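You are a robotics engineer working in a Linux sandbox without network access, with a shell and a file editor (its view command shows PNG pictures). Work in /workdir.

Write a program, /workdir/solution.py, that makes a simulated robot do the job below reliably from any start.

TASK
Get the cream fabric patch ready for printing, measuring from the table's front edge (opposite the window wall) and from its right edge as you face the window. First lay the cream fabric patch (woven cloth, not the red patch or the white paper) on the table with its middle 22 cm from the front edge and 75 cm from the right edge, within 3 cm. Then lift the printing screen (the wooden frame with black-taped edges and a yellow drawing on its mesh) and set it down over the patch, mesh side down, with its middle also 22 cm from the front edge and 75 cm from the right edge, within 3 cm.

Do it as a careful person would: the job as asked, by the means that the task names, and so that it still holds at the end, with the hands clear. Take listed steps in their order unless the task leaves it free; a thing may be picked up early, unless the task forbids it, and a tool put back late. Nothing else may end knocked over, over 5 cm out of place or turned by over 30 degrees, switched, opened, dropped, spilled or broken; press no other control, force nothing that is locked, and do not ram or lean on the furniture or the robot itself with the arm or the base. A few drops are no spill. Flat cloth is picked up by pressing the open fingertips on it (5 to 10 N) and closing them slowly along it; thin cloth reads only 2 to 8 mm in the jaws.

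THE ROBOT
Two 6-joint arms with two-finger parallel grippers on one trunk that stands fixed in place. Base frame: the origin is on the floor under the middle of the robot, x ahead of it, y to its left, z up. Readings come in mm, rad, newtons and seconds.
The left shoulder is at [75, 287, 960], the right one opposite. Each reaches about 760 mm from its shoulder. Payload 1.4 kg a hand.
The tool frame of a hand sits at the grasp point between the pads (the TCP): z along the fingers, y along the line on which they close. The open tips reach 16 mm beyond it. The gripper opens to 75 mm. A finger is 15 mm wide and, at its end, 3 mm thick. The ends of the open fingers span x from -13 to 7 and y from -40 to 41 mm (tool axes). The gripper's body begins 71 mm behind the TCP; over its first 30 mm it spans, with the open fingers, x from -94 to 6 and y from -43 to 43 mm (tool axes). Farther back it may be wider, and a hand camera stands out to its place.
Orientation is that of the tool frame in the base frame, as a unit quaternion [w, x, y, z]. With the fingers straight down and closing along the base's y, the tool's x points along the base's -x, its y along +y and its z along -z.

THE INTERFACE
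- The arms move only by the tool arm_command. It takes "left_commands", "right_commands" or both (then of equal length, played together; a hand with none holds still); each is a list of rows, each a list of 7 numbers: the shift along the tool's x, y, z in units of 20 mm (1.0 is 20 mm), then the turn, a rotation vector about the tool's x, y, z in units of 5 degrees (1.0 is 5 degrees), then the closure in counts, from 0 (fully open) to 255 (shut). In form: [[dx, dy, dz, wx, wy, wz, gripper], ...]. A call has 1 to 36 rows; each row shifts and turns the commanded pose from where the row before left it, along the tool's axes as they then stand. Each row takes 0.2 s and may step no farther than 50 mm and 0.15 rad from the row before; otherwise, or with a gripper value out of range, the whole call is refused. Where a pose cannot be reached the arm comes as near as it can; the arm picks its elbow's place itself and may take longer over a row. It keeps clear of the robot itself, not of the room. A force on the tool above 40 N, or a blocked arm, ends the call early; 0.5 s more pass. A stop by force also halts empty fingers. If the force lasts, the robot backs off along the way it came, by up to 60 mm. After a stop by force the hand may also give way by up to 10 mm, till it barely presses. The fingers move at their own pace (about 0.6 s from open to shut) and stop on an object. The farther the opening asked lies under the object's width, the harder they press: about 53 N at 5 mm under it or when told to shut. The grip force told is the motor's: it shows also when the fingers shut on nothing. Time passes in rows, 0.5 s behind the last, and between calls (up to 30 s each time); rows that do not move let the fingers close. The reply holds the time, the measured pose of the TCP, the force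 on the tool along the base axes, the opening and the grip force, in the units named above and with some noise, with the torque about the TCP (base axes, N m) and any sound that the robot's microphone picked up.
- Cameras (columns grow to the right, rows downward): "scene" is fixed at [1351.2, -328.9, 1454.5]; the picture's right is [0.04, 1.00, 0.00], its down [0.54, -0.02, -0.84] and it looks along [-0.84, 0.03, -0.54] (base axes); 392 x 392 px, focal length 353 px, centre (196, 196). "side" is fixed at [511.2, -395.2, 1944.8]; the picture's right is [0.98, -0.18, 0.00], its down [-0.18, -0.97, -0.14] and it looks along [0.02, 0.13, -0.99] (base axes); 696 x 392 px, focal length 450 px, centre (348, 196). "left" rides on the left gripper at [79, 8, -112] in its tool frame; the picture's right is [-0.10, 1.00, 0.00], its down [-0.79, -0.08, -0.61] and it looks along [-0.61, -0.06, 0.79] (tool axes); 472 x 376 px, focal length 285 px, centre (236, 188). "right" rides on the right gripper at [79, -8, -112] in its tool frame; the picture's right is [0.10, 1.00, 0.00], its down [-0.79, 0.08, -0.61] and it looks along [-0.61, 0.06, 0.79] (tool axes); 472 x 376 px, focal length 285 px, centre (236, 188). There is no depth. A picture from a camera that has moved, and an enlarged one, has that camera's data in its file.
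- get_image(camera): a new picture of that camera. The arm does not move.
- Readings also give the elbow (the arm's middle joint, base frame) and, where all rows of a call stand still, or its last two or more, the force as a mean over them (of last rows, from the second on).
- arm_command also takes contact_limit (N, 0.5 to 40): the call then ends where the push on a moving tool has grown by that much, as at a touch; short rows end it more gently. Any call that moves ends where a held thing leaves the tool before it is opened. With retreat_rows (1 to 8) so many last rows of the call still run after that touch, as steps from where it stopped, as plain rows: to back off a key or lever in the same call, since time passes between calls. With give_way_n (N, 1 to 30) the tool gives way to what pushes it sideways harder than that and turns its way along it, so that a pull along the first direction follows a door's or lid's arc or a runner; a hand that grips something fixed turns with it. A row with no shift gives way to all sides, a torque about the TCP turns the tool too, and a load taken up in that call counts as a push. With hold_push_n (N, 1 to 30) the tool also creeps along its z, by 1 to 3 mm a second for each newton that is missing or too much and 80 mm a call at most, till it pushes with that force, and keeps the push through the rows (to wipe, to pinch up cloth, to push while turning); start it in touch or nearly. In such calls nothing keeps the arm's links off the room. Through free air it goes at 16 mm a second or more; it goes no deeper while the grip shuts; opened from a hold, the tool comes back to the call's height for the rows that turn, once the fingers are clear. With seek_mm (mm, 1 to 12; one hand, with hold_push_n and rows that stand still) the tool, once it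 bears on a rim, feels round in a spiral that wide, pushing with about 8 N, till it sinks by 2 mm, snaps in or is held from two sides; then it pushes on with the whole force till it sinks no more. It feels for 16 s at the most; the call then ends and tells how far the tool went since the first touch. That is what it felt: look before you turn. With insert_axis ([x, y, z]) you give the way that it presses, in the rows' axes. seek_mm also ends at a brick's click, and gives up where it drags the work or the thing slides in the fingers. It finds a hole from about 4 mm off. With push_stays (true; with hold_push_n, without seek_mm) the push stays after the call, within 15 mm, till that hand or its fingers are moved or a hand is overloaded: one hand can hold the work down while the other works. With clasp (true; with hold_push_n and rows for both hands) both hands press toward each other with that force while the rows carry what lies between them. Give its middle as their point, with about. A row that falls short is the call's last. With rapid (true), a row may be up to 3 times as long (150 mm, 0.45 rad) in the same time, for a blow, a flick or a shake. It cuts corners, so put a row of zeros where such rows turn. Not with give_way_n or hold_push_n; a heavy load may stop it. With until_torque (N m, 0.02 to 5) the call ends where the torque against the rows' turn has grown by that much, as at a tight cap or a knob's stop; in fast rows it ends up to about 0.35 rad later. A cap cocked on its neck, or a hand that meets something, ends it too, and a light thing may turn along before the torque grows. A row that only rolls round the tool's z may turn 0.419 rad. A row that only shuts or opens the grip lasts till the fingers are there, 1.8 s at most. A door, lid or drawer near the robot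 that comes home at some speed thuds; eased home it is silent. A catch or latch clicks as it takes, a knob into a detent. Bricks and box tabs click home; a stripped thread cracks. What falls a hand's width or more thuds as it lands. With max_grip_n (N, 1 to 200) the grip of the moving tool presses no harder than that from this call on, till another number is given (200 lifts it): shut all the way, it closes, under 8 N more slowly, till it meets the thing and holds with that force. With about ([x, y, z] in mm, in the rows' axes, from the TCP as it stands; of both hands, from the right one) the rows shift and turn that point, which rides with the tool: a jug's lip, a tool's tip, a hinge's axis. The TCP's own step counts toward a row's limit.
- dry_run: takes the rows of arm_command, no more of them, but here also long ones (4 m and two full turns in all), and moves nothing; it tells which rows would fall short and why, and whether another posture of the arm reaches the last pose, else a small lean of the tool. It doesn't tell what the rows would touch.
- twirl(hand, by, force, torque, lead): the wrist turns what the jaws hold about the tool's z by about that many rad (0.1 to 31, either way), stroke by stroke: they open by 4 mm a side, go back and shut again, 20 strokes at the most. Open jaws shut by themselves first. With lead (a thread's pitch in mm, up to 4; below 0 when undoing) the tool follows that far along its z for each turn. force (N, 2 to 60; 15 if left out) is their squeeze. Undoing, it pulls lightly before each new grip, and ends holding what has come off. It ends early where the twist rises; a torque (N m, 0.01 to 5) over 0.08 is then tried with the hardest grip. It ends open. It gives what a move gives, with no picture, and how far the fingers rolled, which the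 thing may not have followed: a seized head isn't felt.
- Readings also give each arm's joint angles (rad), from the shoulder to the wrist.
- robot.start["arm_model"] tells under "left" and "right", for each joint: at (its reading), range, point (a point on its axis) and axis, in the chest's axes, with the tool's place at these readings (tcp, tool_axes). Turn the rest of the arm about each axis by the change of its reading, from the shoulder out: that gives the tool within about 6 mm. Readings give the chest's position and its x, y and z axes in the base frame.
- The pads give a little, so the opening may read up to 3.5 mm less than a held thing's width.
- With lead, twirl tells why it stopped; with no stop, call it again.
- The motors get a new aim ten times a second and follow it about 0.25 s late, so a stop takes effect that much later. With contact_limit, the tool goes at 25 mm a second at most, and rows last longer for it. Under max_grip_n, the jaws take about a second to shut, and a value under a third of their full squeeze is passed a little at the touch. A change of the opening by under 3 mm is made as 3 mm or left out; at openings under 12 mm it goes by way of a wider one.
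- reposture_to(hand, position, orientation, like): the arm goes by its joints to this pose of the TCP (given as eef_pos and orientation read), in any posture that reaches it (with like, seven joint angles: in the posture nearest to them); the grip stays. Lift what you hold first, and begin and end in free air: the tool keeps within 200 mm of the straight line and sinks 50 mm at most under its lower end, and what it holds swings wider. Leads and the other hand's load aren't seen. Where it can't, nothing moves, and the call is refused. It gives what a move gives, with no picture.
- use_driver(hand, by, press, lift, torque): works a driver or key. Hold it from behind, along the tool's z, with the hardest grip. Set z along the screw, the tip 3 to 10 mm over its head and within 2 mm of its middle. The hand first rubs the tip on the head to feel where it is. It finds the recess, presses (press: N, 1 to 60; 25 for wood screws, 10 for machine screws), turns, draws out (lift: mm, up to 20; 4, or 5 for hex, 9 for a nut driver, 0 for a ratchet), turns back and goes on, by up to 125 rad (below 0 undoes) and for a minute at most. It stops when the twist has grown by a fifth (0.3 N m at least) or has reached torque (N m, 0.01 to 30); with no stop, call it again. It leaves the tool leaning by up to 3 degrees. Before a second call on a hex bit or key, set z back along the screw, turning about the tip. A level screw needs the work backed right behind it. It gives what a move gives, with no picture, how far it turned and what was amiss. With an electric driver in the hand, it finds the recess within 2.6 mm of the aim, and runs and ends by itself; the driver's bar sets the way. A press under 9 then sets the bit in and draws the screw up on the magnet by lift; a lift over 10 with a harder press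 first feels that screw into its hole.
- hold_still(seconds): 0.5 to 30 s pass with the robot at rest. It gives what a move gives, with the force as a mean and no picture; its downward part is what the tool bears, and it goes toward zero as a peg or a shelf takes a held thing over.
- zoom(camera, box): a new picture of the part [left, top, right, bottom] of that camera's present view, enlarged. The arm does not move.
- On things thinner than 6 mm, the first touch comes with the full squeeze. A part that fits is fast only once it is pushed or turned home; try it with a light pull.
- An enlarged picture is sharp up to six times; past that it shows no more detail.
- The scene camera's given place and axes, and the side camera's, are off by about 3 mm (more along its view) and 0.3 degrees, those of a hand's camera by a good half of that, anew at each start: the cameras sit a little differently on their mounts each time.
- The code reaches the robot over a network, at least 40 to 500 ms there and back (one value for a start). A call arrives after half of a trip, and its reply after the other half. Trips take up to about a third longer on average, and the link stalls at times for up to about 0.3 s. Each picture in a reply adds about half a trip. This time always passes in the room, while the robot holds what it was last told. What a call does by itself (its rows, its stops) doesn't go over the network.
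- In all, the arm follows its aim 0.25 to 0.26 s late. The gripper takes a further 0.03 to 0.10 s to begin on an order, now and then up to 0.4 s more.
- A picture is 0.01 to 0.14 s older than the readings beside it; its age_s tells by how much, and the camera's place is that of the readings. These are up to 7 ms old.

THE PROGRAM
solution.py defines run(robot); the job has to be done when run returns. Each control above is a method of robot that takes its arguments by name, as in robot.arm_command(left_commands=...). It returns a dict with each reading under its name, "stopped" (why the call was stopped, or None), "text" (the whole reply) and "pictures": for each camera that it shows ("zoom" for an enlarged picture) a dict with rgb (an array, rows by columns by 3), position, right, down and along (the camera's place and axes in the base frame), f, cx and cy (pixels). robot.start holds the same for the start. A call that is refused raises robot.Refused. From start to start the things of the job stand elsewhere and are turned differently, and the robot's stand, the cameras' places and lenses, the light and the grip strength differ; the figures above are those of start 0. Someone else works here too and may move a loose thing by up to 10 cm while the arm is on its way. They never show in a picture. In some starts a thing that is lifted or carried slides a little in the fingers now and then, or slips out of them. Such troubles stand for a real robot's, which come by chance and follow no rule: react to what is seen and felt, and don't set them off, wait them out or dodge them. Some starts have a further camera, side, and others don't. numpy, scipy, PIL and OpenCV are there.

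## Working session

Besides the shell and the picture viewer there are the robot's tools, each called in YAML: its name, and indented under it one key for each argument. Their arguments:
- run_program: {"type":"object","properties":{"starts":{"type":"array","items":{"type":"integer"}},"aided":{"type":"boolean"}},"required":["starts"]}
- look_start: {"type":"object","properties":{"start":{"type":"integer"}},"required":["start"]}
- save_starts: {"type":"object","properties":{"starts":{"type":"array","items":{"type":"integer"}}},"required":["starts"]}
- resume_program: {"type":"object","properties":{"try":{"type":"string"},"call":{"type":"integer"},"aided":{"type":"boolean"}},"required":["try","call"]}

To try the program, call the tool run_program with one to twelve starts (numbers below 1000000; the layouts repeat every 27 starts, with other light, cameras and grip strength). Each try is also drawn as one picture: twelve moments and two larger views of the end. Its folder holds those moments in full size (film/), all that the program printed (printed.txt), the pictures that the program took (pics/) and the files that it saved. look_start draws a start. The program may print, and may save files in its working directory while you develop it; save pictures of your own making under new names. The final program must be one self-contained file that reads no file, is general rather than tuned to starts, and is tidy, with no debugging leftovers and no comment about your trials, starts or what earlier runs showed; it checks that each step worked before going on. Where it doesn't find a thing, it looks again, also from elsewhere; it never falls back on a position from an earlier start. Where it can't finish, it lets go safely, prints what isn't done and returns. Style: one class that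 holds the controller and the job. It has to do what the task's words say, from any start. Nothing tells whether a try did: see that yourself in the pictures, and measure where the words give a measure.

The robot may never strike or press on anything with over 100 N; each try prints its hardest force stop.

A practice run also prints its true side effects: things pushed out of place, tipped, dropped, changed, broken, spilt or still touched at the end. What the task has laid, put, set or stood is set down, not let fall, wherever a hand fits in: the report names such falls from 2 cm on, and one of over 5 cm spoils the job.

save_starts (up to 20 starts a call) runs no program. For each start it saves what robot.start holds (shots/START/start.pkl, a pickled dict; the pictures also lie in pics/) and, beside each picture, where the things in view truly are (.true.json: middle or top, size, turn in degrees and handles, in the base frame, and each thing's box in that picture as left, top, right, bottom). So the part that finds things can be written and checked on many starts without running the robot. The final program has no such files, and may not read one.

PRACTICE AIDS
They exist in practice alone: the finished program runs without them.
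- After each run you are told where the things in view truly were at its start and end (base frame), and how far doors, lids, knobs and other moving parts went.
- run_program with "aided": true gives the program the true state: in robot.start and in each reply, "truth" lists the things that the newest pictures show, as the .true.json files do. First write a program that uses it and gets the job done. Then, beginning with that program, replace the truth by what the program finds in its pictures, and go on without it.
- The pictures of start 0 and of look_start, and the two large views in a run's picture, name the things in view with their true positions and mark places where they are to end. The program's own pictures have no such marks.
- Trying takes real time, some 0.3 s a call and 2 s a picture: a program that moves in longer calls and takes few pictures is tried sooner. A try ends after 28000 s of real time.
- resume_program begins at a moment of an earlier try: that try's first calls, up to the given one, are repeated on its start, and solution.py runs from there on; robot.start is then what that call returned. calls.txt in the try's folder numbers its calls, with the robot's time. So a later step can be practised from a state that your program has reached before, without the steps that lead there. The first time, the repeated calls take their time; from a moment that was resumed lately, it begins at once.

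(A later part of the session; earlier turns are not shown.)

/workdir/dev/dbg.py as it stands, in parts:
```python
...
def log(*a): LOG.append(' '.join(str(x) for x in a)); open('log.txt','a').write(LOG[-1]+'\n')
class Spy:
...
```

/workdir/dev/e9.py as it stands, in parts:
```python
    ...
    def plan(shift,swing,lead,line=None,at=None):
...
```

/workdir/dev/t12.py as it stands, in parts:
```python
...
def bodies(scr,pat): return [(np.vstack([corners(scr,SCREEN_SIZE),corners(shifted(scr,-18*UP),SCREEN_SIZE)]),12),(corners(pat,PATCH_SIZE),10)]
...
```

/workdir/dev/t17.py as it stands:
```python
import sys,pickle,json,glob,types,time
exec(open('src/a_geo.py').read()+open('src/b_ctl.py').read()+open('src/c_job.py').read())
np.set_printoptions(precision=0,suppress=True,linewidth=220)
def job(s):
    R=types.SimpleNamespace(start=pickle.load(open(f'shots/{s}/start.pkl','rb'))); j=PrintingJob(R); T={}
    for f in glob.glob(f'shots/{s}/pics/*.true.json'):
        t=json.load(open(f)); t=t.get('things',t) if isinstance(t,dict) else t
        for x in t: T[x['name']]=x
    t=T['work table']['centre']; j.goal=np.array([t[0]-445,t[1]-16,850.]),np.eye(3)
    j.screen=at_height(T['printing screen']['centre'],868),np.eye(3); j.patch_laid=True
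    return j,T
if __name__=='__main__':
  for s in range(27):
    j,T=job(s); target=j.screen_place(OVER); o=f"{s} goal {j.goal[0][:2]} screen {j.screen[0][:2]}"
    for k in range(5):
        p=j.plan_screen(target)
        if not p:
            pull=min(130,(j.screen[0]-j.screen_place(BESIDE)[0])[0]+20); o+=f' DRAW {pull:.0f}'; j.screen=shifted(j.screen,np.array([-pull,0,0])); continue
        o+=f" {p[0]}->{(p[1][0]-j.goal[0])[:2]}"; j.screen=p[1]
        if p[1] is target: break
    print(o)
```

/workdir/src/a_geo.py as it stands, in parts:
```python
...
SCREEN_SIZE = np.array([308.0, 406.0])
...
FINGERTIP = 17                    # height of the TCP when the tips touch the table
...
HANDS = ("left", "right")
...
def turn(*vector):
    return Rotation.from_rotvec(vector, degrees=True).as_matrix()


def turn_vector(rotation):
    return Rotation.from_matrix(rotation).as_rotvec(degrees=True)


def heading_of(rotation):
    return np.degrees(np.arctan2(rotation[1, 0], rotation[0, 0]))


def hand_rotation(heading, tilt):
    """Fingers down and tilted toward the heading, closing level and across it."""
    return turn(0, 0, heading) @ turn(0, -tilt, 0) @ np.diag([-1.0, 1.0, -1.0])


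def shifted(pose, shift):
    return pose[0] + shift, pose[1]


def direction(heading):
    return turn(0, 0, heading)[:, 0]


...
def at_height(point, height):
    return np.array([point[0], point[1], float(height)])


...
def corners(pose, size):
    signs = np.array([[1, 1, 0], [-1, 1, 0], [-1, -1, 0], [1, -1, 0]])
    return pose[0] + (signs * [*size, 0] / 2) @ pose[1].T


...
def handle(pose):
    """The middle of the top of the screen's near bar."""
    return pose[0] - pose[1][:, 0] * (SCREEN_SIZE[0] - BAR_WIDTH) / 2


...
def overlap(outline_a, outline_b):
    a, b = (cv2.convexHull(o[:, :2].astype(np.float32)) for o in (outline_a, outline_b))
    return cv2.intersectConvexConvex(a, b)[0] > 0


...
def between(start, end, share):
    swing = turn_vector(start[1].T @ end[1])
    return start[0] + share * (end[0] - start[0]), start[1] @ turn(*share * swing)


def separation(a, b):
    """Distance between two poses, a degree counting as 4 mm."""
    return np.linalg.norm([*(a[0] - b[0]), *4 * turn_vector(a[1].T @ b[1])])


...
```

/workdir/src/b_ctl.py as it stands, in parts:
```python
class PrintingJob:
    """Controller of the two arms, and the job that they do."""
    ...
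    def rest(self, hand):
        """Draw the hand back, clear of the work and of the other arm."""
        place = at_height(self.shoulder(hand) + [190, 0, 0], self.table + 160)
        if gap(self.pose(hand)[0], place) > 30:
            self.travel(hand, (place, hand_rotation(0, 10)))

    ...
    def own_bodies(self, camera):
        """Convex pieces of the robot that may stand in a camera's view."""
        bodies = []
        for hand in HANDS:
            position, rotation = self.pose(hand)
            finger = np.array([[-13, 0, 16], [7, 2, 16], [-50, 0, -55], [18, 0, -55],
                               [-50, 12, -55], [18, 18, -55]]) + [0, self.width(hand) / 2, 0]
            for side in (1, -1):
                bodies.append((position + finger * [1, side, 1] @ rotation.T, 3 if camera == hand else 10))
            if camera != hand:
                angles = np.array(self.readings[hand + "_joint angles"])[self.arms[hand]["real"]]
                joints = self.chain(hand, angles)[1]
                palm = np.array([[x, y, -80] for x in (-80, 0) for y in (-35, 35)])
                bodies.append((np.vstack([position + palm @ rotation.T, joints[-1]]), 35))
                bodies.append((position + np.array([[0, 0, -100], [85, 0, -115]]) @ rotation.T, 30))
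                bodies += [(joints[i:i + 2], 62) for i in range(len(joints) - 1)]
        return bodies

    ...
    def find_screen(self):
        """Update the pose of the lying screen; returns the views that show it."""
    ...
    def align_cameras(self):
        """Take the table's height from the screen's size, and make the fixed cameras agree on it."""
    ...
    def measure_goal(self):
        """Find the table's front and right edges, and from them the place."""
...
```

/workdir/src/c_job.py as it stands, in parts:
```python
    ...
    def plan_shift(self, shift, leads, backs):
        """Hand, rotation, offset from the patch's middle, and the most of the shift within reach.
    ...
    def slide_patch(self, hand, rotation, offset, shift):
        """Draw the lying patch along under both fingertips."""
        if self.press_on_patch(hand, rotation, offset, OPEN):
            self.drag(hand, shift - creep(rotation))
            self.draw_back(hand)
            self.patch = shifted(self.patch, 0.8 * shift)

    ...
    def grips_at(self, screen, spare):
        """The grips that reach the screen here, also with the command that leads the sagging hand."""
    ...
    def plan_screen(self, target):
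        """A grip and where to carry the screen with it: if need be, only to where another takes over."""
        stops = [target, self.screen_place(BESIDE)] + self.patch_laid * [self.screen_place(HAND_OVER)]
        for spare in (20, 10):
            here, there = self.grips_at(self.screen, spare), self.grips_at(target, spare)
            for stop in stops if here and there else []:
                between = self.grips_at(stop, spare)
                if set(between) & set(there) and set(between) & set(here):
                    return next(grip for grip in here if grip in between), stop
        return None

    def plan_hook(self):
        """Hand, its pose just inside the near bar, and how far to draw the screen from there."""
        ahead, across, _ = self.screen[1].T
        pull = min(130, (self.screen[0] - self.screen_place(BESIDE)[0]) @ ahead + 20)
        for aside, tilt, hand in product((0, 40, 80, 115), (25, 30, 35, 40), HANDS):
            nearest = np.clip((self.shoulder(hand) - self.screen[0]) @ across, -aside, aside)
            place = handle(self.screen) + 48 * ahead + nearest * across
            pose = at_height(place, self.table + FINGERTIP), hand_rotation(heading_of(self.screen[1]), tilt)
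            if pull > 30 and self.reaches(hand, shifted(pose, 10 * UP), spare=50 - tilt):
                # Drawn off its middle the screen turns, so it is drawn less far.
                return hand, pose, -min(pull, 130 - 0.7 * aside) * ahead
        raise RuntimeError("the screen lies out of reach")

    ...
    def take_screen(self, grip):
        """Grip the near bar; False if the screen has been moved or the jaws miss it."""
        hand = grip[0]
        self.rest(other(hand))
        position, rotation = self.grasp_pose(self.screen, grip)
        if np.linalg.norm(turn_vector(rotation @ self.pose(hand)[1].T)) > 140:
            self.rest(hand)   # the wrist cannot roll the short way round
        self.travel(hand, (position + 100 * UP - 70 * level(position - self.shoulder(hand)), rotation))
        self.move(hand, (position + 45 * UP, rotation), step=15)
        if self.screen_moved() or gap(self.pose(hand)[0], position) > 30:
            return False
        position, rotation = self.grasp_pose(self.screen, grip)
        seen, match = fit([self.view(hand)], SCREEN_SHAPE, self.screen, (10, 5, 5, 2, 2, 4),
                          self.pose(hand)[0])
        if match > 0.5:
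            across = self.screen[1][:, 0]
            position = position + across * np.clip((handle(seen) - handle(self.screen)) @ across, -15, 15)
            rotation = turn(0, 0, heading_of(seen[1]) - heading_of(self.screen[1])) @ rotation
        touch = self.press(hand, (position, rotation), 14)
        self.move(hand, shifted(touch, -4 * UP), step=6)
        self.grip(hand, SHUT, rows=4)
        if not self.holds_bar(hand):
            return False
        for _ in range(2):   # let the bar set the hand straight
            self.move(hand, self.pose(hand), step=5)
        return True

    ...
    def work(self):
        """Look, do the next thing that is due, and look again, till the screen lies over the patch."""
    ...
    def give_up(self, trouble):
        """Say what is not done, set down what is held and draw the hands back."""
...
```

```bash
cd /workdir && ls dev runs/026_start105 runs/026_start105/pics | head -120; cat dev/mk.sh; cat dev/sum.py; python3 dev/sum.py 026
```

```text
dev:
dbg.py
e1.py
e2.py
e3.py
e4.py
e5.py
e6.py
e7.py
e8.py
e9.py
edges.pkl
geo.py
hi.sh
kin.py
lg.sh
lib0.py
main.py
mk.sh
mont.py
pm.py
pz.py
sum.py
t1.py
t10.py
t11.py
t12.py
t13.py
t14.py
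t15.py
t16.py
t17.py
t18.py
t2.py
t3.py
t4.py
t5.py
t6.py
t7.pkl
t7.py
t8.py
t9.pkl
t9.py
v
vis.py

runs/026_start105:
calls.txt
film
film.png
log.txt
pics
printed.txt
solution.py

runs/026_start105/pics:
000_left.json
000_left.png
000_right.json
000_right.png
000_scene.json
000_scene.png
000_side.json
000_side.png
001_zoom.json
001_zoom.png
002_zoom.json
002_zoom.png
003_zoom.json
003_zoom.png
004_zoom.json
004_zoom.png
006_left.json
006_left.png
009_right.json
009_right.png
010_scene.json
010_scene.png
011_side.json
011_side.png
012_zoom.json
012_zoom.png
013_zoom.json
013_zoom.png
014_zoom.json
014_zoom.png
015_zoom.json
015_zoom.png
019_zoom.json
019_zoom.png
020_zoom.json
020_zoom.png
021_right.json
021_right.png
023_zoom.json
023_zoom.png
024_zoom.json
024_zoom.png
038_zoom.json
038_zoom.png
039_zoom.json
039_zoom.png
040_zoom.json
040_zoom.png
041_zoom.json
041_zoom.png
045_zoom.json
045_zoom.png
046_zoom.json
046_zoom.png
047_right.json
047_right.png
054_zoom.json
054_zoom.png
055_zoom.json
055_zoom.png
056_zoom.json
056_zoom.png
057_zoom.json
057_zoom.png
#!/bin/bash
# usage: mk.sh HIDE(True/False) [tail]
cd /workdir; (cat src/a_geo.py src/b_ctl.py src/c_job.py dev/dbg.py; echo "HIDE=$1"; cat ${2:-dev/main.py}) > solution.py; python3 -m py_compile solution.py
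import sys,glob,re,numpy as np
for d in sorted(glob.glob(f'/workdir/runs/{sys.argv[1]}*')):
    try: L=open(d+'/log.txt').read().split('\n')
    except Exception: continue
    o=[]; 
    for l in L:
        if l.startswith('measure_goal'): o.append('goalerr'+re.sub(r'\s+',' ',l.split('err')[-1]))
        if l.startswith('plan_shift') and 'None' not in l: last=l.split()[1][0]+l.split()[3]
        if l.startswith('carry_patch'): o.append('C'+last)
        if l.startswith('slide_patch'): o.append('S'+last)
        if l.startswith('spread_patch'): o.append('SPREAD')
        if l.startswith('draw_screen_near'): o.append('DRAW')
        if l.startswith('plan_screen') and 'None' not in l: o.append(re.sub(r"[' ]",'',l[13:l.index(')')+1]))
        if l.startswith(('patch_moved: True','take_screen: False','carry_screen: False','lift_screen: False','lower_screen: False','FAILED')): o.append('!'+l[:19].replace(' ',''))
        if l.startswith('screen_moved') and l.endswith('True'): o.append('!screen_moved')
        if l.startswith('lower_screen: True'): o.append('set')
        if l.startswith('calibrate') and 'False' in l: o.append('nocal')
        if l.startswith('find_patch') and ("'left'" in l or "'right'" in l): o.append('handlook')
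        m=re.match(r'\s+#(\d+)\[.*?\] (\S+)',l)
        if m and 'out of reach' in l: o.append(f'short#{m[1]}{m[2].split("<")[-1]}')
        elif m and re.search('blocked|force|left the|slip',l): o.append(f'STOP#{m[1]}{m[2].split("<")[-1]}')
        if 'REPOSTURE' in l: o.append('repost')
    z=[int(m[1])-850 for a,b in zip(L,L[1:]+['']) if (m:=re.match(r'watch_screen.*z \[(\d+)\.0, (\d+)',a))]
    o.append('foot '+','.join(str(v) for v in z))
    print(d.split('/')[-1][4:],' '.join(o))
start100 goalerr [ 0.7 -1.5 1. ] Cl35 Sl35 (right,90,15) set foot 0,23,40,25,30,29,28,8,0
start101 goalerr [ 6.1 -2.8 3.3] Cr35 (right,-90,0) set foot 0,27,42,27,27,30,15,1
start102 goalerr [ 2.7 -3.3 1.4] Cl35 Sl35 Sl35 Sr35 (right,90,10) set (right,90,20) set foot 0,27,45,27,18,0,0,27,43,34,29,32,17,0
start103 goalerr [ 1.5 -0.6 0.4] Cr35 Sr30 (right,-90,30) set (right,90,10) STOP#118settle !lift_screen:False (right,90,10) STOP#133take_screen set foot 0,24,42,42,7,0,0,0,24,38,33,31,30,5,0
start104 goalerr [-0.1 0.8 -3.3] Cl35 Sl35 (right,90,10) STOP#74settle !carry_screen:False (right,90,10) set foot 0,26,38,0,26,41,35,23,26,19,0
start105 goalerr [-2.5 1.2 0.3] Cr30 (right,90,10) STOP#57settle !carry_screen:False (right,90,10) STOP#66press set foot 0,27,40,0,26,41,32,33,19,0
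start106 goalerr [2. 1.4 0.1] Cr35 Sr30 (right,90,10) set foot 0,21,33,31,32,31,16,1
start107 goalerr [-0.1 4.7 -1.6] Cr35 (right,-90,30) set (right,90,10) set foot 0,24,41,36,24,0,0,25,40,29,30,29,10,0
start108 goalerr [ 0.4 -5.8 -2.7] Cl35 Sr30 (right,90,10) set foot 0,23,37,35,39,32,2,0
start109 goalerr [0.1 5.2 2.1] Cl35 Sl35 (right,90,15) STOP#87settle !carry_screen:False (right,90,15) set foot 0,14,27,35,0,26,27,36,27,10,1
start110 goalerr [-6.2 1.9 2.5] Cl30 Sl20 (right,90,10) set foot 0,24,40,37,30,23,6,1
start111 goalerr [-3.4 2.3 -1.8] Cl30 (right,90,10) set foot 0,26,38,35,31,29,12,0
```

```bash
cd /workdir && grep -l "passed its limit" runs/02*/log.txt; for f in runs/02*/log.txt; do grep -H "passed its limit" $f | cut -c1-200; done; echo; sed -n 60,72p runs/026_start105/calls.txt | cut -c1-400; echo; cat runs/026_start105/printed.txt | tail -5 | cut -c1-400; cat dev/dbg.py | head -90
```

```text
runs/026_start103/log.txt
runs/026_start105/log.txt
runs/026_start103/log.txt:  #133[150.0] grip<take_screen r p=[ 426.5 -339.2  859.4] dp=[-0.8  0.6  4.7] dR=[-0.  -0.1  0. ] F=[-0.6 -0.1 -0.4] M=[0.05, 0.41, 0.02] w=28.6 gf=57.2 stopped in row 3 (rig
runs/026_start105/log.txt:  #66[81.5] move<press r p=[ 388.9 -236.6  866.4] dp=[  3.9  -0.5 -45.8] dR=[-0.1 -0.7 -2.6] F=[-2.5 -0.1 -0.2] M=[0.02, 0.01, 0.01] w=75.1 gf=0.1 stopped in row 13 (right ha

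60 73.7 s zoom
61 75.7 s arm_command
62 77.5 s arm_command
63 77.6 s zoom
64 77.7 s zoom
65 78.3 s get_image
66 81.5 s arm_command
67 82.9 s arm_command
68 83.9 s arm_command
69 86.0 s arm_command
70 87.0 s arm_command
71 87.7 s arm_command
72 87.8 s zoom


# ======== development wrapper
import types, time
np.set_printoptions(precision=1,suppress=True,linewidth=220)
LOG=[]
def log(*a): LOG.append(' '.join(str(x) for x in a)); open('log.txt','a').write(LOG[-1]+'\n')
class Spy:
    def __init__(s,robot,hide_side=False):
        s.r=robot; s.start=dict(robot.start); s.Refused=robot.Refused; s.truth={}; s.n=0; s.job=None; s.upd(robot.start)
        if hide_side: s.start['pictures']={k:v for k,v in s.start['pictures'].items() if k!='side'}
    def upd(s,r):
        t=r.get('truth') or []
        if isinstance(t,dict): t=t.get('things',[])
        for x in t: s.truth[x['name']]=x
        return t
    def __getattr__(s,n):
        f=getattr(s.r,n)
        def g(**kw):
            r=f(**kw); s.n+=1; t=s.upd(r)
            if n in('arm_command','reposture_to'):
                import sys
                fr=sys._getframe(1); names=[]
                while fr and len(names)<3:
                    if fr.f_code.co_name not in('send','run','<listcomp>'): names.append(fr.f_code.co_name)
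                    fr=fr.f_back
                if n=='reposture_to': log(f"  #{s.n} REPOSTURE {kw['hand']} {np.array(kw['position'])} {r['stopped']}")
                for h in HANDS:
                    if h+'_commands' in kw:
                        w,x,y,z=r[h+'_orientation']; R=Rotation.from_quat([x,y,z,w]).as_matrix(); p=np.array(r[h+'_eef_pos']); cp,cR=s.job.command[h]; tp=p+s.job.errors[h][0]
                        extra=[l for l in r['text'].split('\n') if not l.startswith(('left_','right_','chest','clock','stops so','stopped')) and 'joints allow' not in l]
                        log(f"  #{s.n}[{r['clock']}] {'<'.join(names[:2])} {h[0]} p={tp} dp={p-cp} dR={turn_vector(R@cR.T)} F={np.array(r[h+'_contact_force'])} M={r[h+'_moment']} w={r[h+'_grip_width']} gf={r[h+'_grip_force']} {r['stopped'] or ''} {extra or ''}")
            else:
                o=''
                for x in t:
                    if x['name']=='fabric patch':
                        c=np.array(x['own_corners']); d=c[1]-c[0]+c[2]-c[3]
                        o+=f" patch {x['centre']} open {x['lies_open']} top {x['top_z']} yaw {np.degrees(np.arctan2(d[1],d[0])):.0f}"
                    if x['name']=='printing screen': o+=f" screen {x['centre']} yaw {x['yaw']+90} tilt {x['tilt']} z {x['foot_top_z']}"
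                log(f"  #{s.n} {n} {kw.get('camera')}{o}")
            return r
        return g

def spy_on(names):
    for n in names:
        def wrap(f,n=n):
            def g(self,*a,**k):
                t0=time.process_time(); r=f(self,*a,**k); T=self.robot.truth; o=''
                P=lambda p: f"{p[0]} {turn_vector(p[1])}"
                def err(name,p):
                    return f" err {p[0]-np.array(T[name]['centre'])-(9*UP if 'scr' in name else 0)}" if name in T else ''
                if n in('find_screen','watch_screen','align_cameras','screen_moved'): o=P(self.screen)+err('printing screen',self.screen)+(f' {r}' if n=='screen_moved' else '')
                if n=='watch_screen' and 'printing screen' in T: o+=f" true tilt {T['printing screen']['tilt']} z {T['printing screen']['foot_top_z']}"
                if n=='find_patch':
                    o=P(self.patch)+err('fabric patch',self.patch)+f" area {flatness(self.outline):.2f} by {[v['name'] for v in r]}"
                    if 'fabric patch' in T: o+=f" true {T['fabric patch']['centre']} open {T['fabric patch']['lies_open']} top {T['fabric patch']['top_z']}"
                if n=='patch_in': o=f"{r[0] is not None and r[0].mean(0)} m {r[1]:.2f}"
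                if n=='measure_goal':
                    o=P(self.goal)
                    if 'work table' in T: t=T['work table']['centre']; o+=f" err {self.goal[0]-[t[0]-445,t[1]-16,850]}"
                if n=='calibrate': o=f"{a[0]} {bool(r)} skew {turn_vector(self.errors[a[0]][1])} d {self.errors[a[0]][0]}"
                if n=='plan_spread': o=r and f"{r[0]} head {heading_of(r[1])+180:.0f} off {r[2][:2]}"
                if n=='plan_shift': o=r and f"{r[0]} tilt {np.degrees(np.arccos(-r[1][2,2])):.0f} off {r[2][:2]} shift {r[3][:2]} of {a[0][:2]} cpu {time.process_time()-t0:.1f}"
                if n=='plan_screen': o=r and f"{r[0]} stop {r[1][0]} cpu {time.process_time()-t0:.1f}"
                if n in('carry_screen','lift_screen','lower_screen','take_screen','patch_moved'): o=bool(r)
                log(f'{n}: {o}'); return r
            return g
        setattr(PrintingJob,n,wrap(getattr(PrintingJob,n)))
spy_on('find_screen watch_screen align_cameras find_patch patch_in patch_moved screen_moved measure_goal calibrate plan_shift plan_spread plan_screen carry_patch slide_patch spread_patch take_screen lift_screen lower_screen carry_screen draw_screen_near'.split())
_fe=first_edge
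def first_edge(view,*a):
    r=_fe(view,*a); log('   edge',view['name'],round(a[1]),r and (a[0]+r[0]*direction(a[1])).round(),r and float(r[1])); return r
```

run_program:
  starts: [103,105]
  aided: true

```text
start 103: the program ran to its end; ended at 190 s after 171 calls; force stops 0; side effects: none; picture: runs/027_start103/film.png
truly, at the start (base frame, mm): fabric patch middle [501.0, 171.0, 851.0], its own corners [[387.0, 90.0, 851.0], [605.0, 79.0, 851.0], [614.0, 249.0, 851.0], [396.0, 259.0, 851.0]], 100% lying open; work table middle [1015.0, 4.0, 425.0], turned -90.0 degrees; printing screen middle [709.0, -379.0, 859.0], turned -90.0 degrees
truly, at the end (base frame, mm): fabric patch middle [570.0, -15.0, 850.0], its own corners [[460.0, -100.0, 850.0], [674.0, -104.0, 850.0], [681.0, 66.0, 850.0], [462.0, 69.0, 850.0]], 100% lying open; work table middle [1015.0, 4.0, 425.0], turned -90.0 degrees; printing screen middle [570.0, -20.0, 860.0], turned -90.0 degrees

start 105: the program ran to its end; ended at 90 s after 77 calls; force stops 0; side effects: none; picture: runs/027_start105/film.png
truly, at the start (base frame, mm): fabric patch middle [451.0, 121.0, 851.0], its own corners [[337.0, 40.0, 851.0], [555.0, 29.0, 851.0], [564.0, 199.0, 851.0], [346.0, 209.0, 851.0]], 100% lying open; work table middle [965.0, -46.0, 425.0], turned -90.0 degrees; printing screen middle [537.0, -367.0, 859.0], turned -90.0 degrees
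truly, at the end (base frame, mm): fabric patch middle [521.0, -66.0, 850.0], its own corners [[410.0, -150.0, 850.0], [622.0, -155.0, 850.0], [633.0, 15.0, 850.0], [415.0, 20.0, 850.0]], 100% lying open; work table middle [965.0, -46.0, 425.0], turned -90.0 degrees; printing screen middle [525.0, -68.0, 860.0], turned -90.0 degrees; long tape strip middle [639.0, 285.0, 857.0], its own corners [[609.0, 423.0, 860.0], [622.0, 149.0, 883.0], [669.0, 149.0, 874.0], [657.0, 424.0, 864.0]], 100% lying open
```

```bash
cd /workdir && cp solution.py old/dev_026.py && cat > solution.py <<'E'
def run(robot):
    print(robot.start.get("stopped"))
    print(robot.start.get("text"))
    for c in ("right","scene"):
        robot.get_image(camera=c)
E
```

```text
(no output)
```

resume_program:
  try: "026_start105"
  call: 66
  aided: true

```text
start 105: the program ran to its end; ended at 82 s after 2 calls; force stops 1, the hardest at 40 N; side effects: none; picture: runs/028_start105/film.png
truly, at the start (base frame, mm): fabric patch middle [451.0, 121.0, 851.0], its own corners [[337.0, 40.0, 851.0], [555.0, 29.0, 851.0], [564.0, 199.0, 851.0], [346.0, 209.0, 851.0]], 100% lying open; work table middle [965.0, -46.0, 425.0], turned -90.0 degrees; printing screen middle [537.0, -367.0, 859.0], turned -90.0 degrees
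truly, at the end (base frame, mm): fabric patch middle [521.0, -65.0, 851.0], its own corners [[409.0, -148.0, 850.0], [622.0, -154.0, 850.0], [633.0, 15.0, 851.0], [415.0, 21.0, 851.0]], 100% lying open; work table middle [965.0, -46.0, 425.0], turned -90.0 degrees; printing screen middle [529.0, -238.0, 860.0], turned -90.0 degrees; long tape strip middle [639.0, 285.0, 857.0], its own corners [[609.0, 423.0, 860.0], [622.0, 149.0, 883.0], [669.0, 149.0, 874.0], [657.0, 424.0, 864.0]], 100% lying open
stopped in row 13 (right hand): the force on the tool passed its limit at 40 N (the readings are from after the stop); the commanded pose is now the measured one
clock: 81.5
left_eef_pos: [246.2, 294.9, 1008.5]
left_orientation: [0.097, -0.011, 0.995, 0.005]
left_contact_force: [0.4, 0.3, -0.5]
left_moment: [0.03, 0.0, 0.0]
left_grip_width: 75.1
left_grip_force: 0.0
left_joint angles: [0.031, -0.328, 0.0, 1.969, 1.309, 1.59, 0.052]
left_elbow: [-5.1, 302.0, 1209.9]
right_eef_pos: [384.9, -238.7, 867.7]
right_orientation: [0.08, -0.681, 0.723, 0.084]
right_contact_force: [-3.2, -0.5, -0.5]
right_moment: [0.0, -0.06, -0.03]
right_grip_width: 75.1
right_grip_force: 0.1
right_joint angles: [0.199, 0.3, 0.0, 1.915, 0.88, 1.344, -1.307]
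right_elbow: [156.1, -281.0, 1212.1]
right joints allow a turn about the tool's z of: [3.491, -0.698]
chest position: [0.0, 0.0, 960.1]
chest axes: [[1.0, 0.0, 0.0], [0.0, 1.0, 0.0], [0.0, 0.0, 1.0]]
stops so far: 1, the hardest at 40 N
stopped in row 13 (right hand): the force on the tool passed its limit at 40 N (the readings are from after the stop); the commanded pose is now the measured one
```

resume_program:
  try: "026_start103"
  call: 133
  aided: true

```text
start 103: the program ran to its end; ended at 150 s after 2 calls; force stops 1, the hardest at 40 N; side effects: screen is still touched; picture: runs/029_start103/film.png
truly, at the start (base frame, mm): fabric patch middle [501.0, 171.0, 851.0], its own corners [[387.0, 90.0, 851.0], [605.0, 79.0, 851.0], [614.0, 249.0, 851.0], [396.0, 259.0, 851.0]], 100% lying open; work table middle [1015.0, 4.0, 425.0], turned -90.0 degrees; printing screen middle [709.0, -379.0, 859.0], turned -90.0 degrees
truly, at the end (base frame, mm): fabric patch middle [568.0, -16.0, 851.0], its own corners [[464.0, -109.0, 851.0], [676.0, -97.0, 851.0], [673.0, 73.0, 851.0], [455.0, 60.0, 851.0]], 100% lying open; work table middle [1015.0, 4.0, 425.0], turned -90.0 degrees; printing screen middle [559.0, -343.0, 859.0], turned -90.0 degrees
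stopped in row 3 (right hand): the force on the tool passed its limit at 40 N (the readings are from after the stop); the commanded pose is now the measured one
clock: 150.0
left_eef_pos: [254.2, 299.6, 1009.1]
left_orientation: [0.052, 0.027, 0.998, 0.036]
left_contact_force: [0.0, -1.1, -0.2]
left_mean force: [0.16, 0.17, 0.01]
left_moment: [0.01, 0.02, -0.01]
left_grip_width: 75.0
left_grip_force: 0.1
left_joint angles: [0.066, -0.218, 0.0, 1.892, 1.365, 1.648, 0.009]
left_elbow: [22.9, 302.0, 1218.0]
right_eef_pos: [420.3, -336.3, 870.8]
right_orientation: [0.092, -0.703, 0.704, 0.041]
right_contact_force: [-1.1, 0.8, -0.8]
right_mean force: [-3.47, -0.19, 1.59]
right_moment: [0.0, 0.38, 0.02]
right_grip_width: 28.6
right_grip_force: 56.8
right_joint angles: [-0.068, 0.349, 0.0, 1.838, 0.897, 1.379, -1.632]
right_elbow: [170.1, -308.1, 1207.9]
right joints allow a turn about the tool's z of: [3.84, -0.349]
chest position: [-0.2, -0.1, 959.8]
chest axes: [[1.0, 0.0, 0.0], [0.0, 1.0, 0.0], [0.0, 0.0, 1.0]]
stops so far: 1, the hardest at 40 N
stopped in row 3 (right hand): the force on the tool passed its limit at 40 N (the readings are from after the stop); the commanded pose is now the measured one
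```

```bash
cd /workdir && ls runs/028_start105/pics runs/029_start103/pics && python3 -c "
from PIL import Image
import glob
fs=[sorted(glob.glob(f'runs/{r}/pics/*_{c}.png'))[-1] for r in ('028_start105','029_start103') for c in ('right','scene')]
ims=[Image.open(f).convert('RGB') for f in fs]
W=Image.new('RGB',(900,800))
for i,im in enumerate(ims): W.paste(im,((i%2)*480,(i//2)*400))
W.save('dev/v/a.png'); print(fs)"
```

```text
runs/028_start105/pics:
080_right.json
080_right.png
081_scene.json
081_scene.png

runs/029_start103/pics:
157_right.json
157_right.png
158_scene.json
158_scene.png
['runs/028_start105/pics/080_right.png', 'runs/028_start105/pics/081_scene.png', 'runs/029_start103/pics/157_right.png', 'runs/029_start103/pics/158_scene.png']
```

View /workdir/dev/v/a.png

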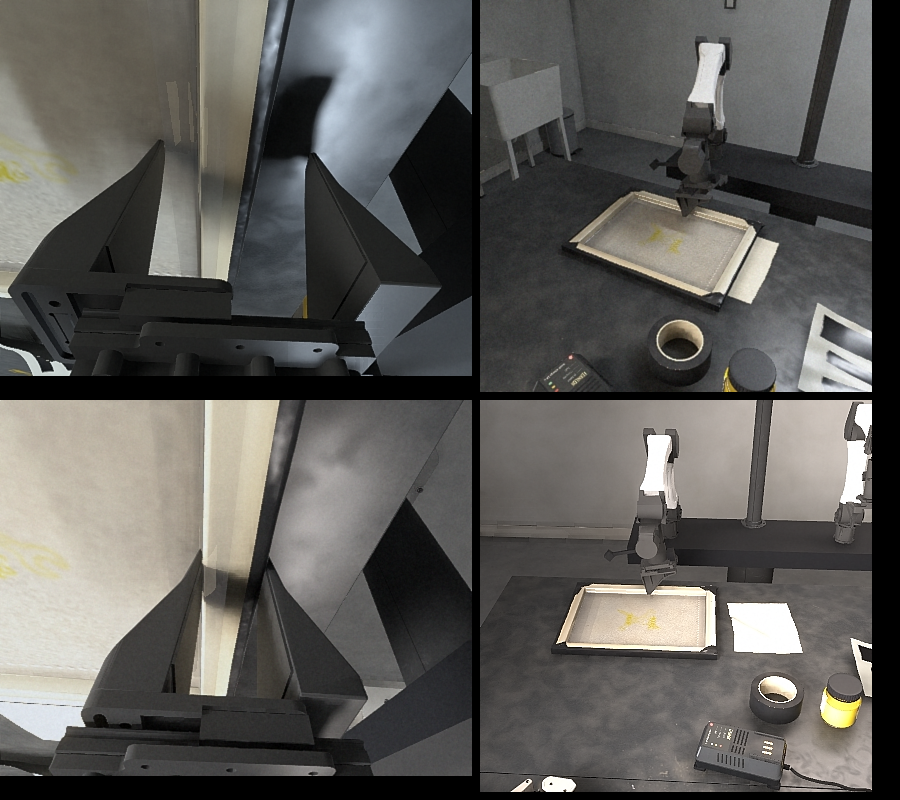

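```bash
cd /workdir && cp -r src old/src_026 && python3 - <<'E'
import re
p='src/c_job.py'; s=open(p).read()
s=s.replace("""                between = self.grips_at(stop, spare)
                if set(between) & set(there) and set(between) & set(here):
                    return next(grip for grip in here if grip in between), stop""","""                midway = self.grips_at(stop, spare)
                if set(midway) & set(there) and set(midway) & set(here):
                    return next(grip for grip in here if grip in midway), stop""")
if not s.startswith('\n'): s='\n'+s
open(p,'w').write(s)
E
cat src/a_geo.py src/b_ctl.py src/c_job.py > /tmp/final.py; awk 'length>105{print FILENAME":"FNR": "length": "$0}' src/*.py; python3 -m pyflakes /tmp/final.py 2>&1 | head; python3 - <<'E'
import ast,re
s=open('/tmp/final.py').read(); t=ast.parse(s)
names=[n.name for n in ast.walk(t) if isinstance(n,ast.FunctionDef)]
for n in t.body:
    if isinstance(n,ast.Assign):
        for x in ast.walk(n.targets[0]):
            if isinstance(x,ast.Name): names.append(x.id)
for n in names:
    c=len(re.findall(r'\b'+n+r'\b',s))
    if c<2: print('unused',n)
E
cat dev/main.py
```

```text
src/b_ctl.py:118: 107:                 self.command[hand] = between(end, start, missing / max(separation(start, end), missing, 1))
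src/b_ctl.py:164: 108:             reply = self.robot.reposture_to(hand=hand, position=position.tolist(), orientation=[w, x, y, z],
src/b_ctl.py:212: 107:                 bodies.append((position + finger * [1, side, 1] @ rotation.T, 3 if camera == hand else 10))
src/c_job.py:163: 108:             pose = at_height(place, self.table + FINGERTIP), hand_rotation(heading_of(self.screen[1]), tilt)
src/c_job.py:205: 106:             position = position + across * np.clip((handle(seen) - handle(self.screen)) @ across, -15, 15)
python3.13: No module named pyflakes
unused run
unused __init__
def run(robot):
    import traceback
    spy=Spy(robot,HIDE); j=spy.job=PrintingJob(spy)
    try: j.work()
    except Exception as e: log('FAILED',traceback.format_exc()); j.give_up(e)
    log('END',j.readings['clock'])
```

```bash
cd /workdir && python3 - <<'E'
p='src/b_ctl.py'; s=open(p).read()
s=s.replace("""                self.command[hand] = between(end, start, missing / max(separation(start, end), missing, 1))
""","""                share = missing / max(separation(start, end), missing, 1)
                self.command[hand] = between(end, start, share)
""")
s=s.replace("""            reply = self.robot.reposture_to(hand=hand, position=position.tolist(), orientation=[w, x, y, z],
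                                            like=self.readings[hand + "_joint angles"])
""","""            reply = self.robot.reposture_to(hand=hand, position=position.tolist(),
                                            orientation=[w, x, y, z],
                                            like=self.readings[hand + "_joint angles"])
""")
s=s.replace("""            for side in (1, -1):
                bodies.append((position + finger * [1, side, 1] @ rotation.T, 3 if camera == hand else 10))
""","""            margin = 3 if camera == hand else 10
            bodies += [(position + finger * [1, side, 1] @ rotation.T, margin) for side in (1, -1)]
""")
open(p,'w').write(s)
p='src/c_job.py'; s=open(p).read()
s=s.replace("""            place = handle(self.screen) + 48 * ahead + nearest * across
            pose = at_height(place, self.table + FINGERTIP), hand_rotation(heading_of(self.screen[1]), tilt)
""","""            place = at_height(handle(self.screen) + 48 * ahead + nearest * across, self.table + FINGERTIP)
            pose = place, hand_rotation(heading_of(self.screen[1]), tilt)
""")
s=s.replace("""            across = self.screen[1][:, 0]
            position = position + across * np.clip((handle(seen) - handle(self.screen)) @ across, -15, 15)
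""","""            ahead, off = self.screen[1][:, 0], handle(seen) - handle(self.screen)
            position = position + ahead * np.clip(off @ ahead, -15, 15)
""")
open(p,'w').write(s)
E
awk 'length>105{print FILENAME":"FNR": "length": "$0}' src/*.py
cat > dev/p1.py <<'E'
# emulated troubles: the belief is displaced, as if the thing had been moved after it was seen
def run(robot):
    import traceback
    spy=Spy(robot,HIDE); j=spy.job=PrintingJob(spy)
    rng=np.random.default_rng(int(abs(robot.start['left_contact_force'][0]*1000+robot.start['right_eef_pos'][0]*10)))
    state={'patch':0,'screen':0,'late':0}
    def push():
        return 95*direction(rng.uniform(0,360))
    fp=PrintingJob.find_patch
    ap=PrintingJob.advance_patch
    def find_patch(self):
        import sys
        r=fp(self)
        caller=sys._getframe(1).f_code.co_name
        if caller=='advance_patch' and state['patch']==0:
            state['patch']=1; d=push()*0.7; self.patch=shifted(self.patch,d); self.outline=self.outline+d; log('FAKE patch',d)
        return r
    PrintingJob.find_patch=find_patch
    asn=PrintingJob.advance_screen
    def advance_screen(self,target):
        if state['screen']==0:
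            state['screen']=1; d=push(); self.screen=shifted(self.screen,d); log('FAKE screen',d)
        return asn(self,target)
    PrintingJob.advance_screen=advance_screen
    try: j.work()
    except Exception as e: log('FAILED',traceback.format_exc()); j.give_up(e)
    log('END',j.readings['clock'])
E
dev/mk.sh False dev/p1.py; python3 dev/t17.py 2>&1 | tail -30 | cut -c1-200
```

```text
src/c_job.py:162: 106:             place = at_height(handle(self.screen) + 48 * ahead + nearest * across, self.table + FINGERTIP)
0 goal [570. -12.] screen [ 618. -456.] ('right', 90, 10)->[ 0. -6.]
1 goal [570. -12.] screen [ 493. -386.] ('right', 90, 10)->[ 0. -6.]
2 goal [520.  38.] screen [ 622. -327.] ('right', 90, 10)->[ 0. -6.]
3 goal [520.  38.] screen [ 558. -384.] ('right', 90, 10)->[ 0. -6.]
4 goal [570.  38.] screen [ 584. -418.] ('right', 90, 20)->[ 0. -6.]
5 goal [570. -12.] screen [ 612. -491.] ('right', 90, 10)->[ 0. -6.]
6 goal [620. -62.] screen [ 682. -440.] ('right', -90, 30)->[ -15. -330.] ('right', 90, 15)->[ 0. -6.]
7 goal [620.  38.] screen [ 540. -408.] ('right', 90, 10)->[ -15. -330.] ('right', 90, 30)->[ 0. -6.]
8 goal [520. -62.] screen [ 556. -426.] ('right', 90, 10)->[ 0. -6.]
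9 goal [520. -12.] screen [ 635. -431.] ('right', 90, 10)->[ 0. -6.]
10 goal [520.  38.] screen [ 575. -351.] ('right', 90, 10)->[ 0. -6.]
11 goal [570. -12.] screen [ 482. -329.] ('right', 90, 10)->[ 0. -6.]
12 goal [570. -62.] screen [ 626. -524.] ('right', 90, 0)->[ 0. -6.]
13 goal [570. -62.] screen [ 632. -445.] ('right', 90, 10)->[ 0. -6.]
14 goal [520.  38.] screen [ 485. -425.] ('right', 90, 10)->[ 0. -6.]
15 goal [520. -12.] screen [ 639. -326.] ('right', 90, 10)->[ 0. -6.]
16 goal [570.  38.] screen [ 546. -308.] ('right', 90, 20)->[ 0. -6.]
17 goal [570. -62.] screen [ 544. -481.] ('right', 90, 5)->[ 0. -6.]
18 goal [570. -12.] screen [ 565. -395.] ('right', 90, 10)->[ 0. -6.]
19 goal [570.  38.] screen [ 573. -422.] ('right', 90, 20)->[ 0. -6.]
20 goal [570. -62.] screen [ 529. -505.] ('right', -90, 10)->[ -15. -330.] ('right', 90, 10)->[ 0. -6.]
21 goal [620. -12.] screen [ 590. -468.] ('right', 90, 10)->[ -15. -330.] ('right', 90, 25)->[ 0. -6.]
22 goal [570. -12.] screen [ 709. -379.] DRAW 130 ('right', 90, 10)->[ 0. -6.]
23 goal [570. -12.] screen [ 630. -456.] ('right', 90, 10)->[ 0. -6.]
24 goal [520. -62.] screen [ 537. -367.] ('right', 90, 10)->[ 0. -6.]
25 goal [570. -62.] screen [ 600. -393.] ('right', 90, 10)->[ 0. -6.]
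26 goal [570. -62.] screen [ 654. -495.] ('right', -90, 20)->[ -15. -330.] ('right', 90, 10)->[ 0. -6.]
```

run_program:
  starts: [112,113,114,115,128,129,130,134]
  aided: true

```text
start 112: the program ran to its end; ended at 147 s after 97 calls; force stops 0; side effects: none; picture: runs/030_start112/film.png
truly, at the start (base frame, mm): fabric patch middle [501.0, 221.0, 851.0], its own corners [[387.0, 140.0, 851.0], [605.0, 129.0, 851.0], [614.0, 299.0, 851.0], [396.0, 309.0, 851.0]], 100% lying open; work table middle [1015.0, 54.0, 425.0], turned -90.0 degrees; printing screen middle [584.0, -418.0, 859.0], turned -90.0 degrees
truly, at the end (base frame, mm): fabric patch middle [560.0, 35.0, 850.0], its own corners [[455.0, -53.0, 850.0], [666.0, -48.0, 850.0], [667.0, 121.0, 850.0], [449.0, 115.0, 850.0]], 100% lying open; work table middle [1015.0, 54.0, 425.0], turned -90.0 degrees; printing screen middle [569.0, 31.0, 860.0], turned -90.0 degrees

start 113: the program ran to its end; ended at 173 s after 152 calls; force stops 0; side effects: none; picture: runs/030_start113/film.png
truly, at the start (base frame, mm): fabric patch middle [501.0, 171.0, 851.0], its own corners [[387.0, 90.0, 851.0], [605.0, 79.0, 851.0], [614.0, 249.0, 851.0], [396.0, 259.0, 851.0]], 100% lying open; work table middle [1015.0, 4.0, 425.0], turned -90.0 degrees; printing screen middle [612.0, -491.0, 859.0], turned -90.0 degrees
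truly, at the end (base frame, mm): fabric patch middle [560.0, -11.0, 850.0], its own corners [[449.0, -92.0, 850.0], [660.0, -102.0, 850.0], [673.0, 67.0, 850.0], [456.0, 77.0, 851.0]], 100% lying open; work table middle [1015.0, 4.0, 425.0], turned -90.0 degrees; printing screen middle [570.0, -20.0, 860.0], turned -90.0 degrees

start 114: the program ran to its end; ended at 237 s after 155 calls; force stops 0; side effects: none; picture: runs/030_start114/film.png
truly, at the start (base frame, mm): fabric patch middle [551.0, 121.0, 851.0], its own corners [[437.0, 40.0, 851.0], [655.0, 29.0, 851.0], [664.0, 199.0, 851.0], [446.0, 209.0, 851.0]], 100% lying open; work table middle [1065.0, -46.0, 425.0], turned -90.0 degrees; printing screen middle [682.0, -440.0, 859.0], turned -90.0 degrees
truly, at the end (base frame, mm): fabric patch middle [616.0, -58.0, 850.0], its own corners [[500.0, -133.0, 850.0], [713.0, -153.0, 850.0], [730.0, 16.0, 851.0], [515.0, 33.0, 851.0]], 100% lying open; work table middle [1065.0, -46.0, 425.0], turned -90.0 degrees; printing screen middle [623.0, -68.0, 860.0], turned -90.0 degrees

start 115: the program ran to its end; ended at 201 s after 154 calls; force stops 0; side effects: none; picture: runs/030_start115/film.png
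truly, at the start (base frame, mm): fabric patch middle [551.0, 221.0, 851.0], its own corners [[437.0, 140.0, 851.0], [655.0, 129.0, 851.0], [664.0, 299.0, 851.0], [446.0, 309.0, 851.0]], 100% lying open; work table middle [1065.0, 54.0, 425.0], turned -90.0 degrees; printing screen middle [540.0, -408.0, 859.0], turned -90.0 degrees
truly, at the end (base frame, mm): fabric patch middle [621.0, 37.0, 850.0], its own corners [[512.0, -50.0, 851.0], [726.0, -49.0, 850.0], [730.0, 120.0, 850.0], [513.0, 120.0, 850.0]], 100% lying open; work table middle [1065.0, 54.0, 425.0], turned -90.0 degrees; printing screen middle [613.0, 28.0, 860.0], turned -89.0 degrees

start 128: the program ran to its end; ended at 114 s after 97 calls; force stops 0; side effects: none; picture: runs/030_start128/film.png
truly, at the start (base frame, mm): fabric patch middle [501.0, 121.0, 851.0], its own corners [[387.0, 40.0, 851.0], [605.0, 29.0, 851.0], [614.0, 199.0, 851.0], [396.0, 209.0, 851.0]], 100% lying open; work table middle [1015.0, -46.0, 425.0], turned -90.0 degrees; printing screen middle [529.0, -505.0, 859.0], turned -90.0 degrees
truly, at the end (base frame, mm): fabric patch middle [565.0, -74.0, 850.0], its own corners [[447.0, -145.0, 850.0], [655.0, -173.0, 850.0], [685.0, -6.0, 850.0], [469.0, 23.0, 850.0]], 100% lying open; work table middle [1015.0, -46.0, 425.0], turned -90.0 degrees; printing screen middle [576.0, -68.0, 860.0], turned -90.0 degrees

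start 129: the program ran to its end; ended at 168 s after 153 calls; force stops 0; side effects: none; picture: runs/030_start129/film.png
truly, at the start (base frame, mm): fabric patch middle [551.0, 171.0, 851.0], its own corners [[437.0, 90.0, 851.0], [655.0, 79.0, 851.0], [664.0, 249.0, 851.0], [446.0, 259.0, 851.0]], 100% lying open; work table middle [1065.0, 4.0, 425.0], turned -90.0 degrees; printing screen middle [590.0, -468.0, 859.0], turned -90.0 degrees
truly, at the end (base frame, mm): fabric patch middle [614.0, -13.0, 850.0], its own corners [[500.0, -90.0, 850.0], [715.0, -105.0, 850.0], [728.0, 63.0, 850.0], [513.0, 77.0, 851.0]], 100% lying open; work table middle [1065.0, 4.0, 425.0], turned -90.0 degrees; printing screen middle [625.0, -20.0, 860.0], turned -89.0 degrees

start 130: the program ran to its end; ended at 234 s after 171 calls; force stops 0; side effects: none; picture: runs/030_start130/film.png
truly, at the start (base frame, mm): fabric patch middle [501.0, 171.0, 851.0], its own corners [[387.0, 90.0, 851.0], [605.0, 79.0, 851.0], [614.0, 249.0, 851.0], [396.0, 259.0, 851.0]], 100% lying open; work table middle [1015.0, 4.0, 425.0], turned -90.0 degrees; printing screen middle [709.0, -379.0, 859.0], turned -90.0 degrees
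truly, at the end (base frame, mm): fabric patch middle [563.0, -12.0, 850.0], its own corners [[446.0, -88.0, 850.0], [659.0, -108.0, 850.0], [680.0, 61.0, 850.0], [462.0, 81.0, 850.0]], 100% lying open; work table middle [1015.0, 4.0, 425.0], turned -90.0 degrees; printing screen middle [571.0, -19.0, 860.0], turned -89.0 degrees

start 134: the program ran to its end; ended at 204 s after 125 calls; force stops 0; side effects: none; picture: runs/030_start134/film.png
truly, at the start (base frame, mm): fabric patch middle [501.0, 121.0, 851.0], its own corners [[387.0, 40.0, 851.0], [605.0, 29.0, 851.0], [614.0, 199.0, 851.0], [396.0, 209.0, 851.0]], 100% lying open; work table middle [1015.0, -46.0, 425.0], turned -90.0 degrees; printing screen middle [654.0, -495.0, 859.0], turned -90.0 degrees
truly, at the end (base frame, mm): fabric patch middle [562.0, -71.0, 850.0], its own corners [[459.0, -164.0, 850.0], [672.0, -150.0, 850.0], [666.0, 19.0, 850.0], [448.0, 4.0, 850.0]], 100% lying open; work table middle [1015.0, -46.0, 425.0], turned -90.0 degrees; printing screen middle [568.0, -68.0, 860.0], turned -90.0 degrees
```

```bash
cd /workdir && python3 dev/sum.py 030; grep -h "FAKE\|FAILED" runs/030*/log.txt
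```

```text
start112 goalerr [-1.3 1.2 1.1] Cl35 Cl35 (right,90,0) !screen_moved !take_screen:False (right,90,25) set foot 0,26,31,36,28,22,9,1
start113 goalerr [-3.9 -1.8 0.7] Cl35 Cl35 Sl35 (right,-90,20) !screen_moved !take_screen:False (right,90,5) set (right,90,10) set foot 0,24,39,36,18,0,0,26,42,32,31,29,6,0
start114 goalerr [6.6 1.7 0.2] Sr35 Cl35 Sr35 (right,90,15) !screen_moved !take_screen:False (right,-90,30) set (right,90,15) set foot 0,21,36,38,21,0,0,26,44,25,29,30,13,0
start115 goalerr [-5.4 0.4 -4.1] Cl35 Cl35 Sl35 (right,90,30) !screen_moved !take_screen:False (right,90,10) set (right,90,30) set foot 0,25,41,31,18,0,0,21,36,20,29,26,15,1
start128 goalerr [-6.2 -1. -2.3] Cr35 Cr35 (right,90,10) !screen_moved !take_screen:False (right,-90,0) set foot 0,28,42,26,30,30,15,1
start129 goalerr [ 2. -3.5 -3.7] Cl35 Cl35 Sr35 (right,90,20) !screen_moved !take_screen:False (right,90,10) set (right,90,20) set foot 0,25,43,30,16,0,0,24,45,30,26,25,5,0
start130 goalerr [1.8 0. 0.8] Cr35 Cr35 (right,90,10) !screen_moved !take_screen:False (right,-90,30) STOP#77settle !lift_screen:False DRAW (right,90,10) STOP#120settle !carry_screen:False (right,90,10) set foot 0,0,13,32,0,23,40,29,28,25,5,1
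start134 goalerr [ 0.3 -2.8 5.4] Cl35 Cr35 !screen_moved DRAW (right,-90,30) STOP#72settle !carry_screen:False (right,90,5) set foot 0,24,0,24,37,29,33,26,9,1
FAKE patch [ 41.4 -52.    0. ]
FAKE screen [ 35.2 -88.2   0. ]
FAKE patch [ 40.3 -52.9   0. ]
FAKE screen [46.8 82.7  0. ]
FAKE patch [  9.1 -65.9   0. ]
FAKE screen [-85.2  42.1   0. ]
FAKE patch [-50.2  43.6   0. ]
FAKE screen [-8.5 94.6  0. ]
FAKE patch [-57.8 -32.9   0. ]
FAKE screen [-1.9 95.   0. ]
FAKE patch [ -1.9 -66.5   0. ]
FAKE screen [15.  93.8  0. ]
FAKE patch [-55.2  37.1   0. ]
FAKE screen [-94.5  -9.7   0. ]
FAKE patch [-34.4  56.9   0. ]
FAKE screen [ 53.7 -78.4   0. ]
```

```bash
cd /workdir && cat > dev/p2.py <<'E'
# the robot first displaces both things, then a fresh job starts from there
def run(robot):
    import traceback
    spy=Spy(robot,HIDE); j=spy.job=PrintingJob(spy)
    rng=np.random.default_rng(int(abs(robot.start['left_contact_force'][0]*1000+robot.start['right_eef_pos'][0]*10)))
    try:
        j.find_screen(); j.align_cameras(); j.measure_goal(); j.find_patch()
        for _ in range(30):
            d=100*direction(rng.uniform(-200,20)); plan=j.plan_shift(d,(0,),(0,20,40))
            if plan and np.linalg.norm(plan[3])>70 and j.patch[0][0]+d[0]>j.goal[0][0]-220+120 and not overlap(j.outline+d,corners(j.screen,SCREEN_SIZE+20)):
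                log('PRE patch',d); j.slide_patch(*plan); break
        j.find_patch(); j.find_screen()
        for _ in range(60):
            d=100*direction(rng.uniform(0,360)); t=(j.screen[0]+d,turn(0,0,rng.uniform(-15,15))@j.screen[1])
            if t[0][0]<j.goal[0][0]-220+170 or t[0][0]>j.goal[0][0]+140 or overlap(j.outline,corners(t,SCREEN_SIZE+30)): continue
            g=[x for x in j.grips_at(j.screen,10) if x in j.grips_at(t,0)]
            if g:
                log('PRE screen',d,turn_vector(t[1]),g[0])
                j.plan_screen=lambda target:(g[0],t); j.advance_screen(t); break
        for h in HANDS: j.rest(h)
    except Exception as e: log('PREFAILED',traceback.format_exc())
    start=dict(spy.start); start.update({k:v for k,v in j.readings.items() if k not in('pictures','arm_model')})
    start['pictures']={c:spy.get_image(camera=c)['pictures'][c] for c in j.lenses}
    spy.start=start; cmd=j.command
    j=spy.job=PrintingJob(spy); j.command=cmd
    log('FRESH')
    try: j.work()
    except Exception as e: log('FAILED',traceback.format_exc()); j.give_up(e)
    log('END',j.readings['clock'])
E
dev/mk.sh False dev/p2.py
```

```text
(no output)
```

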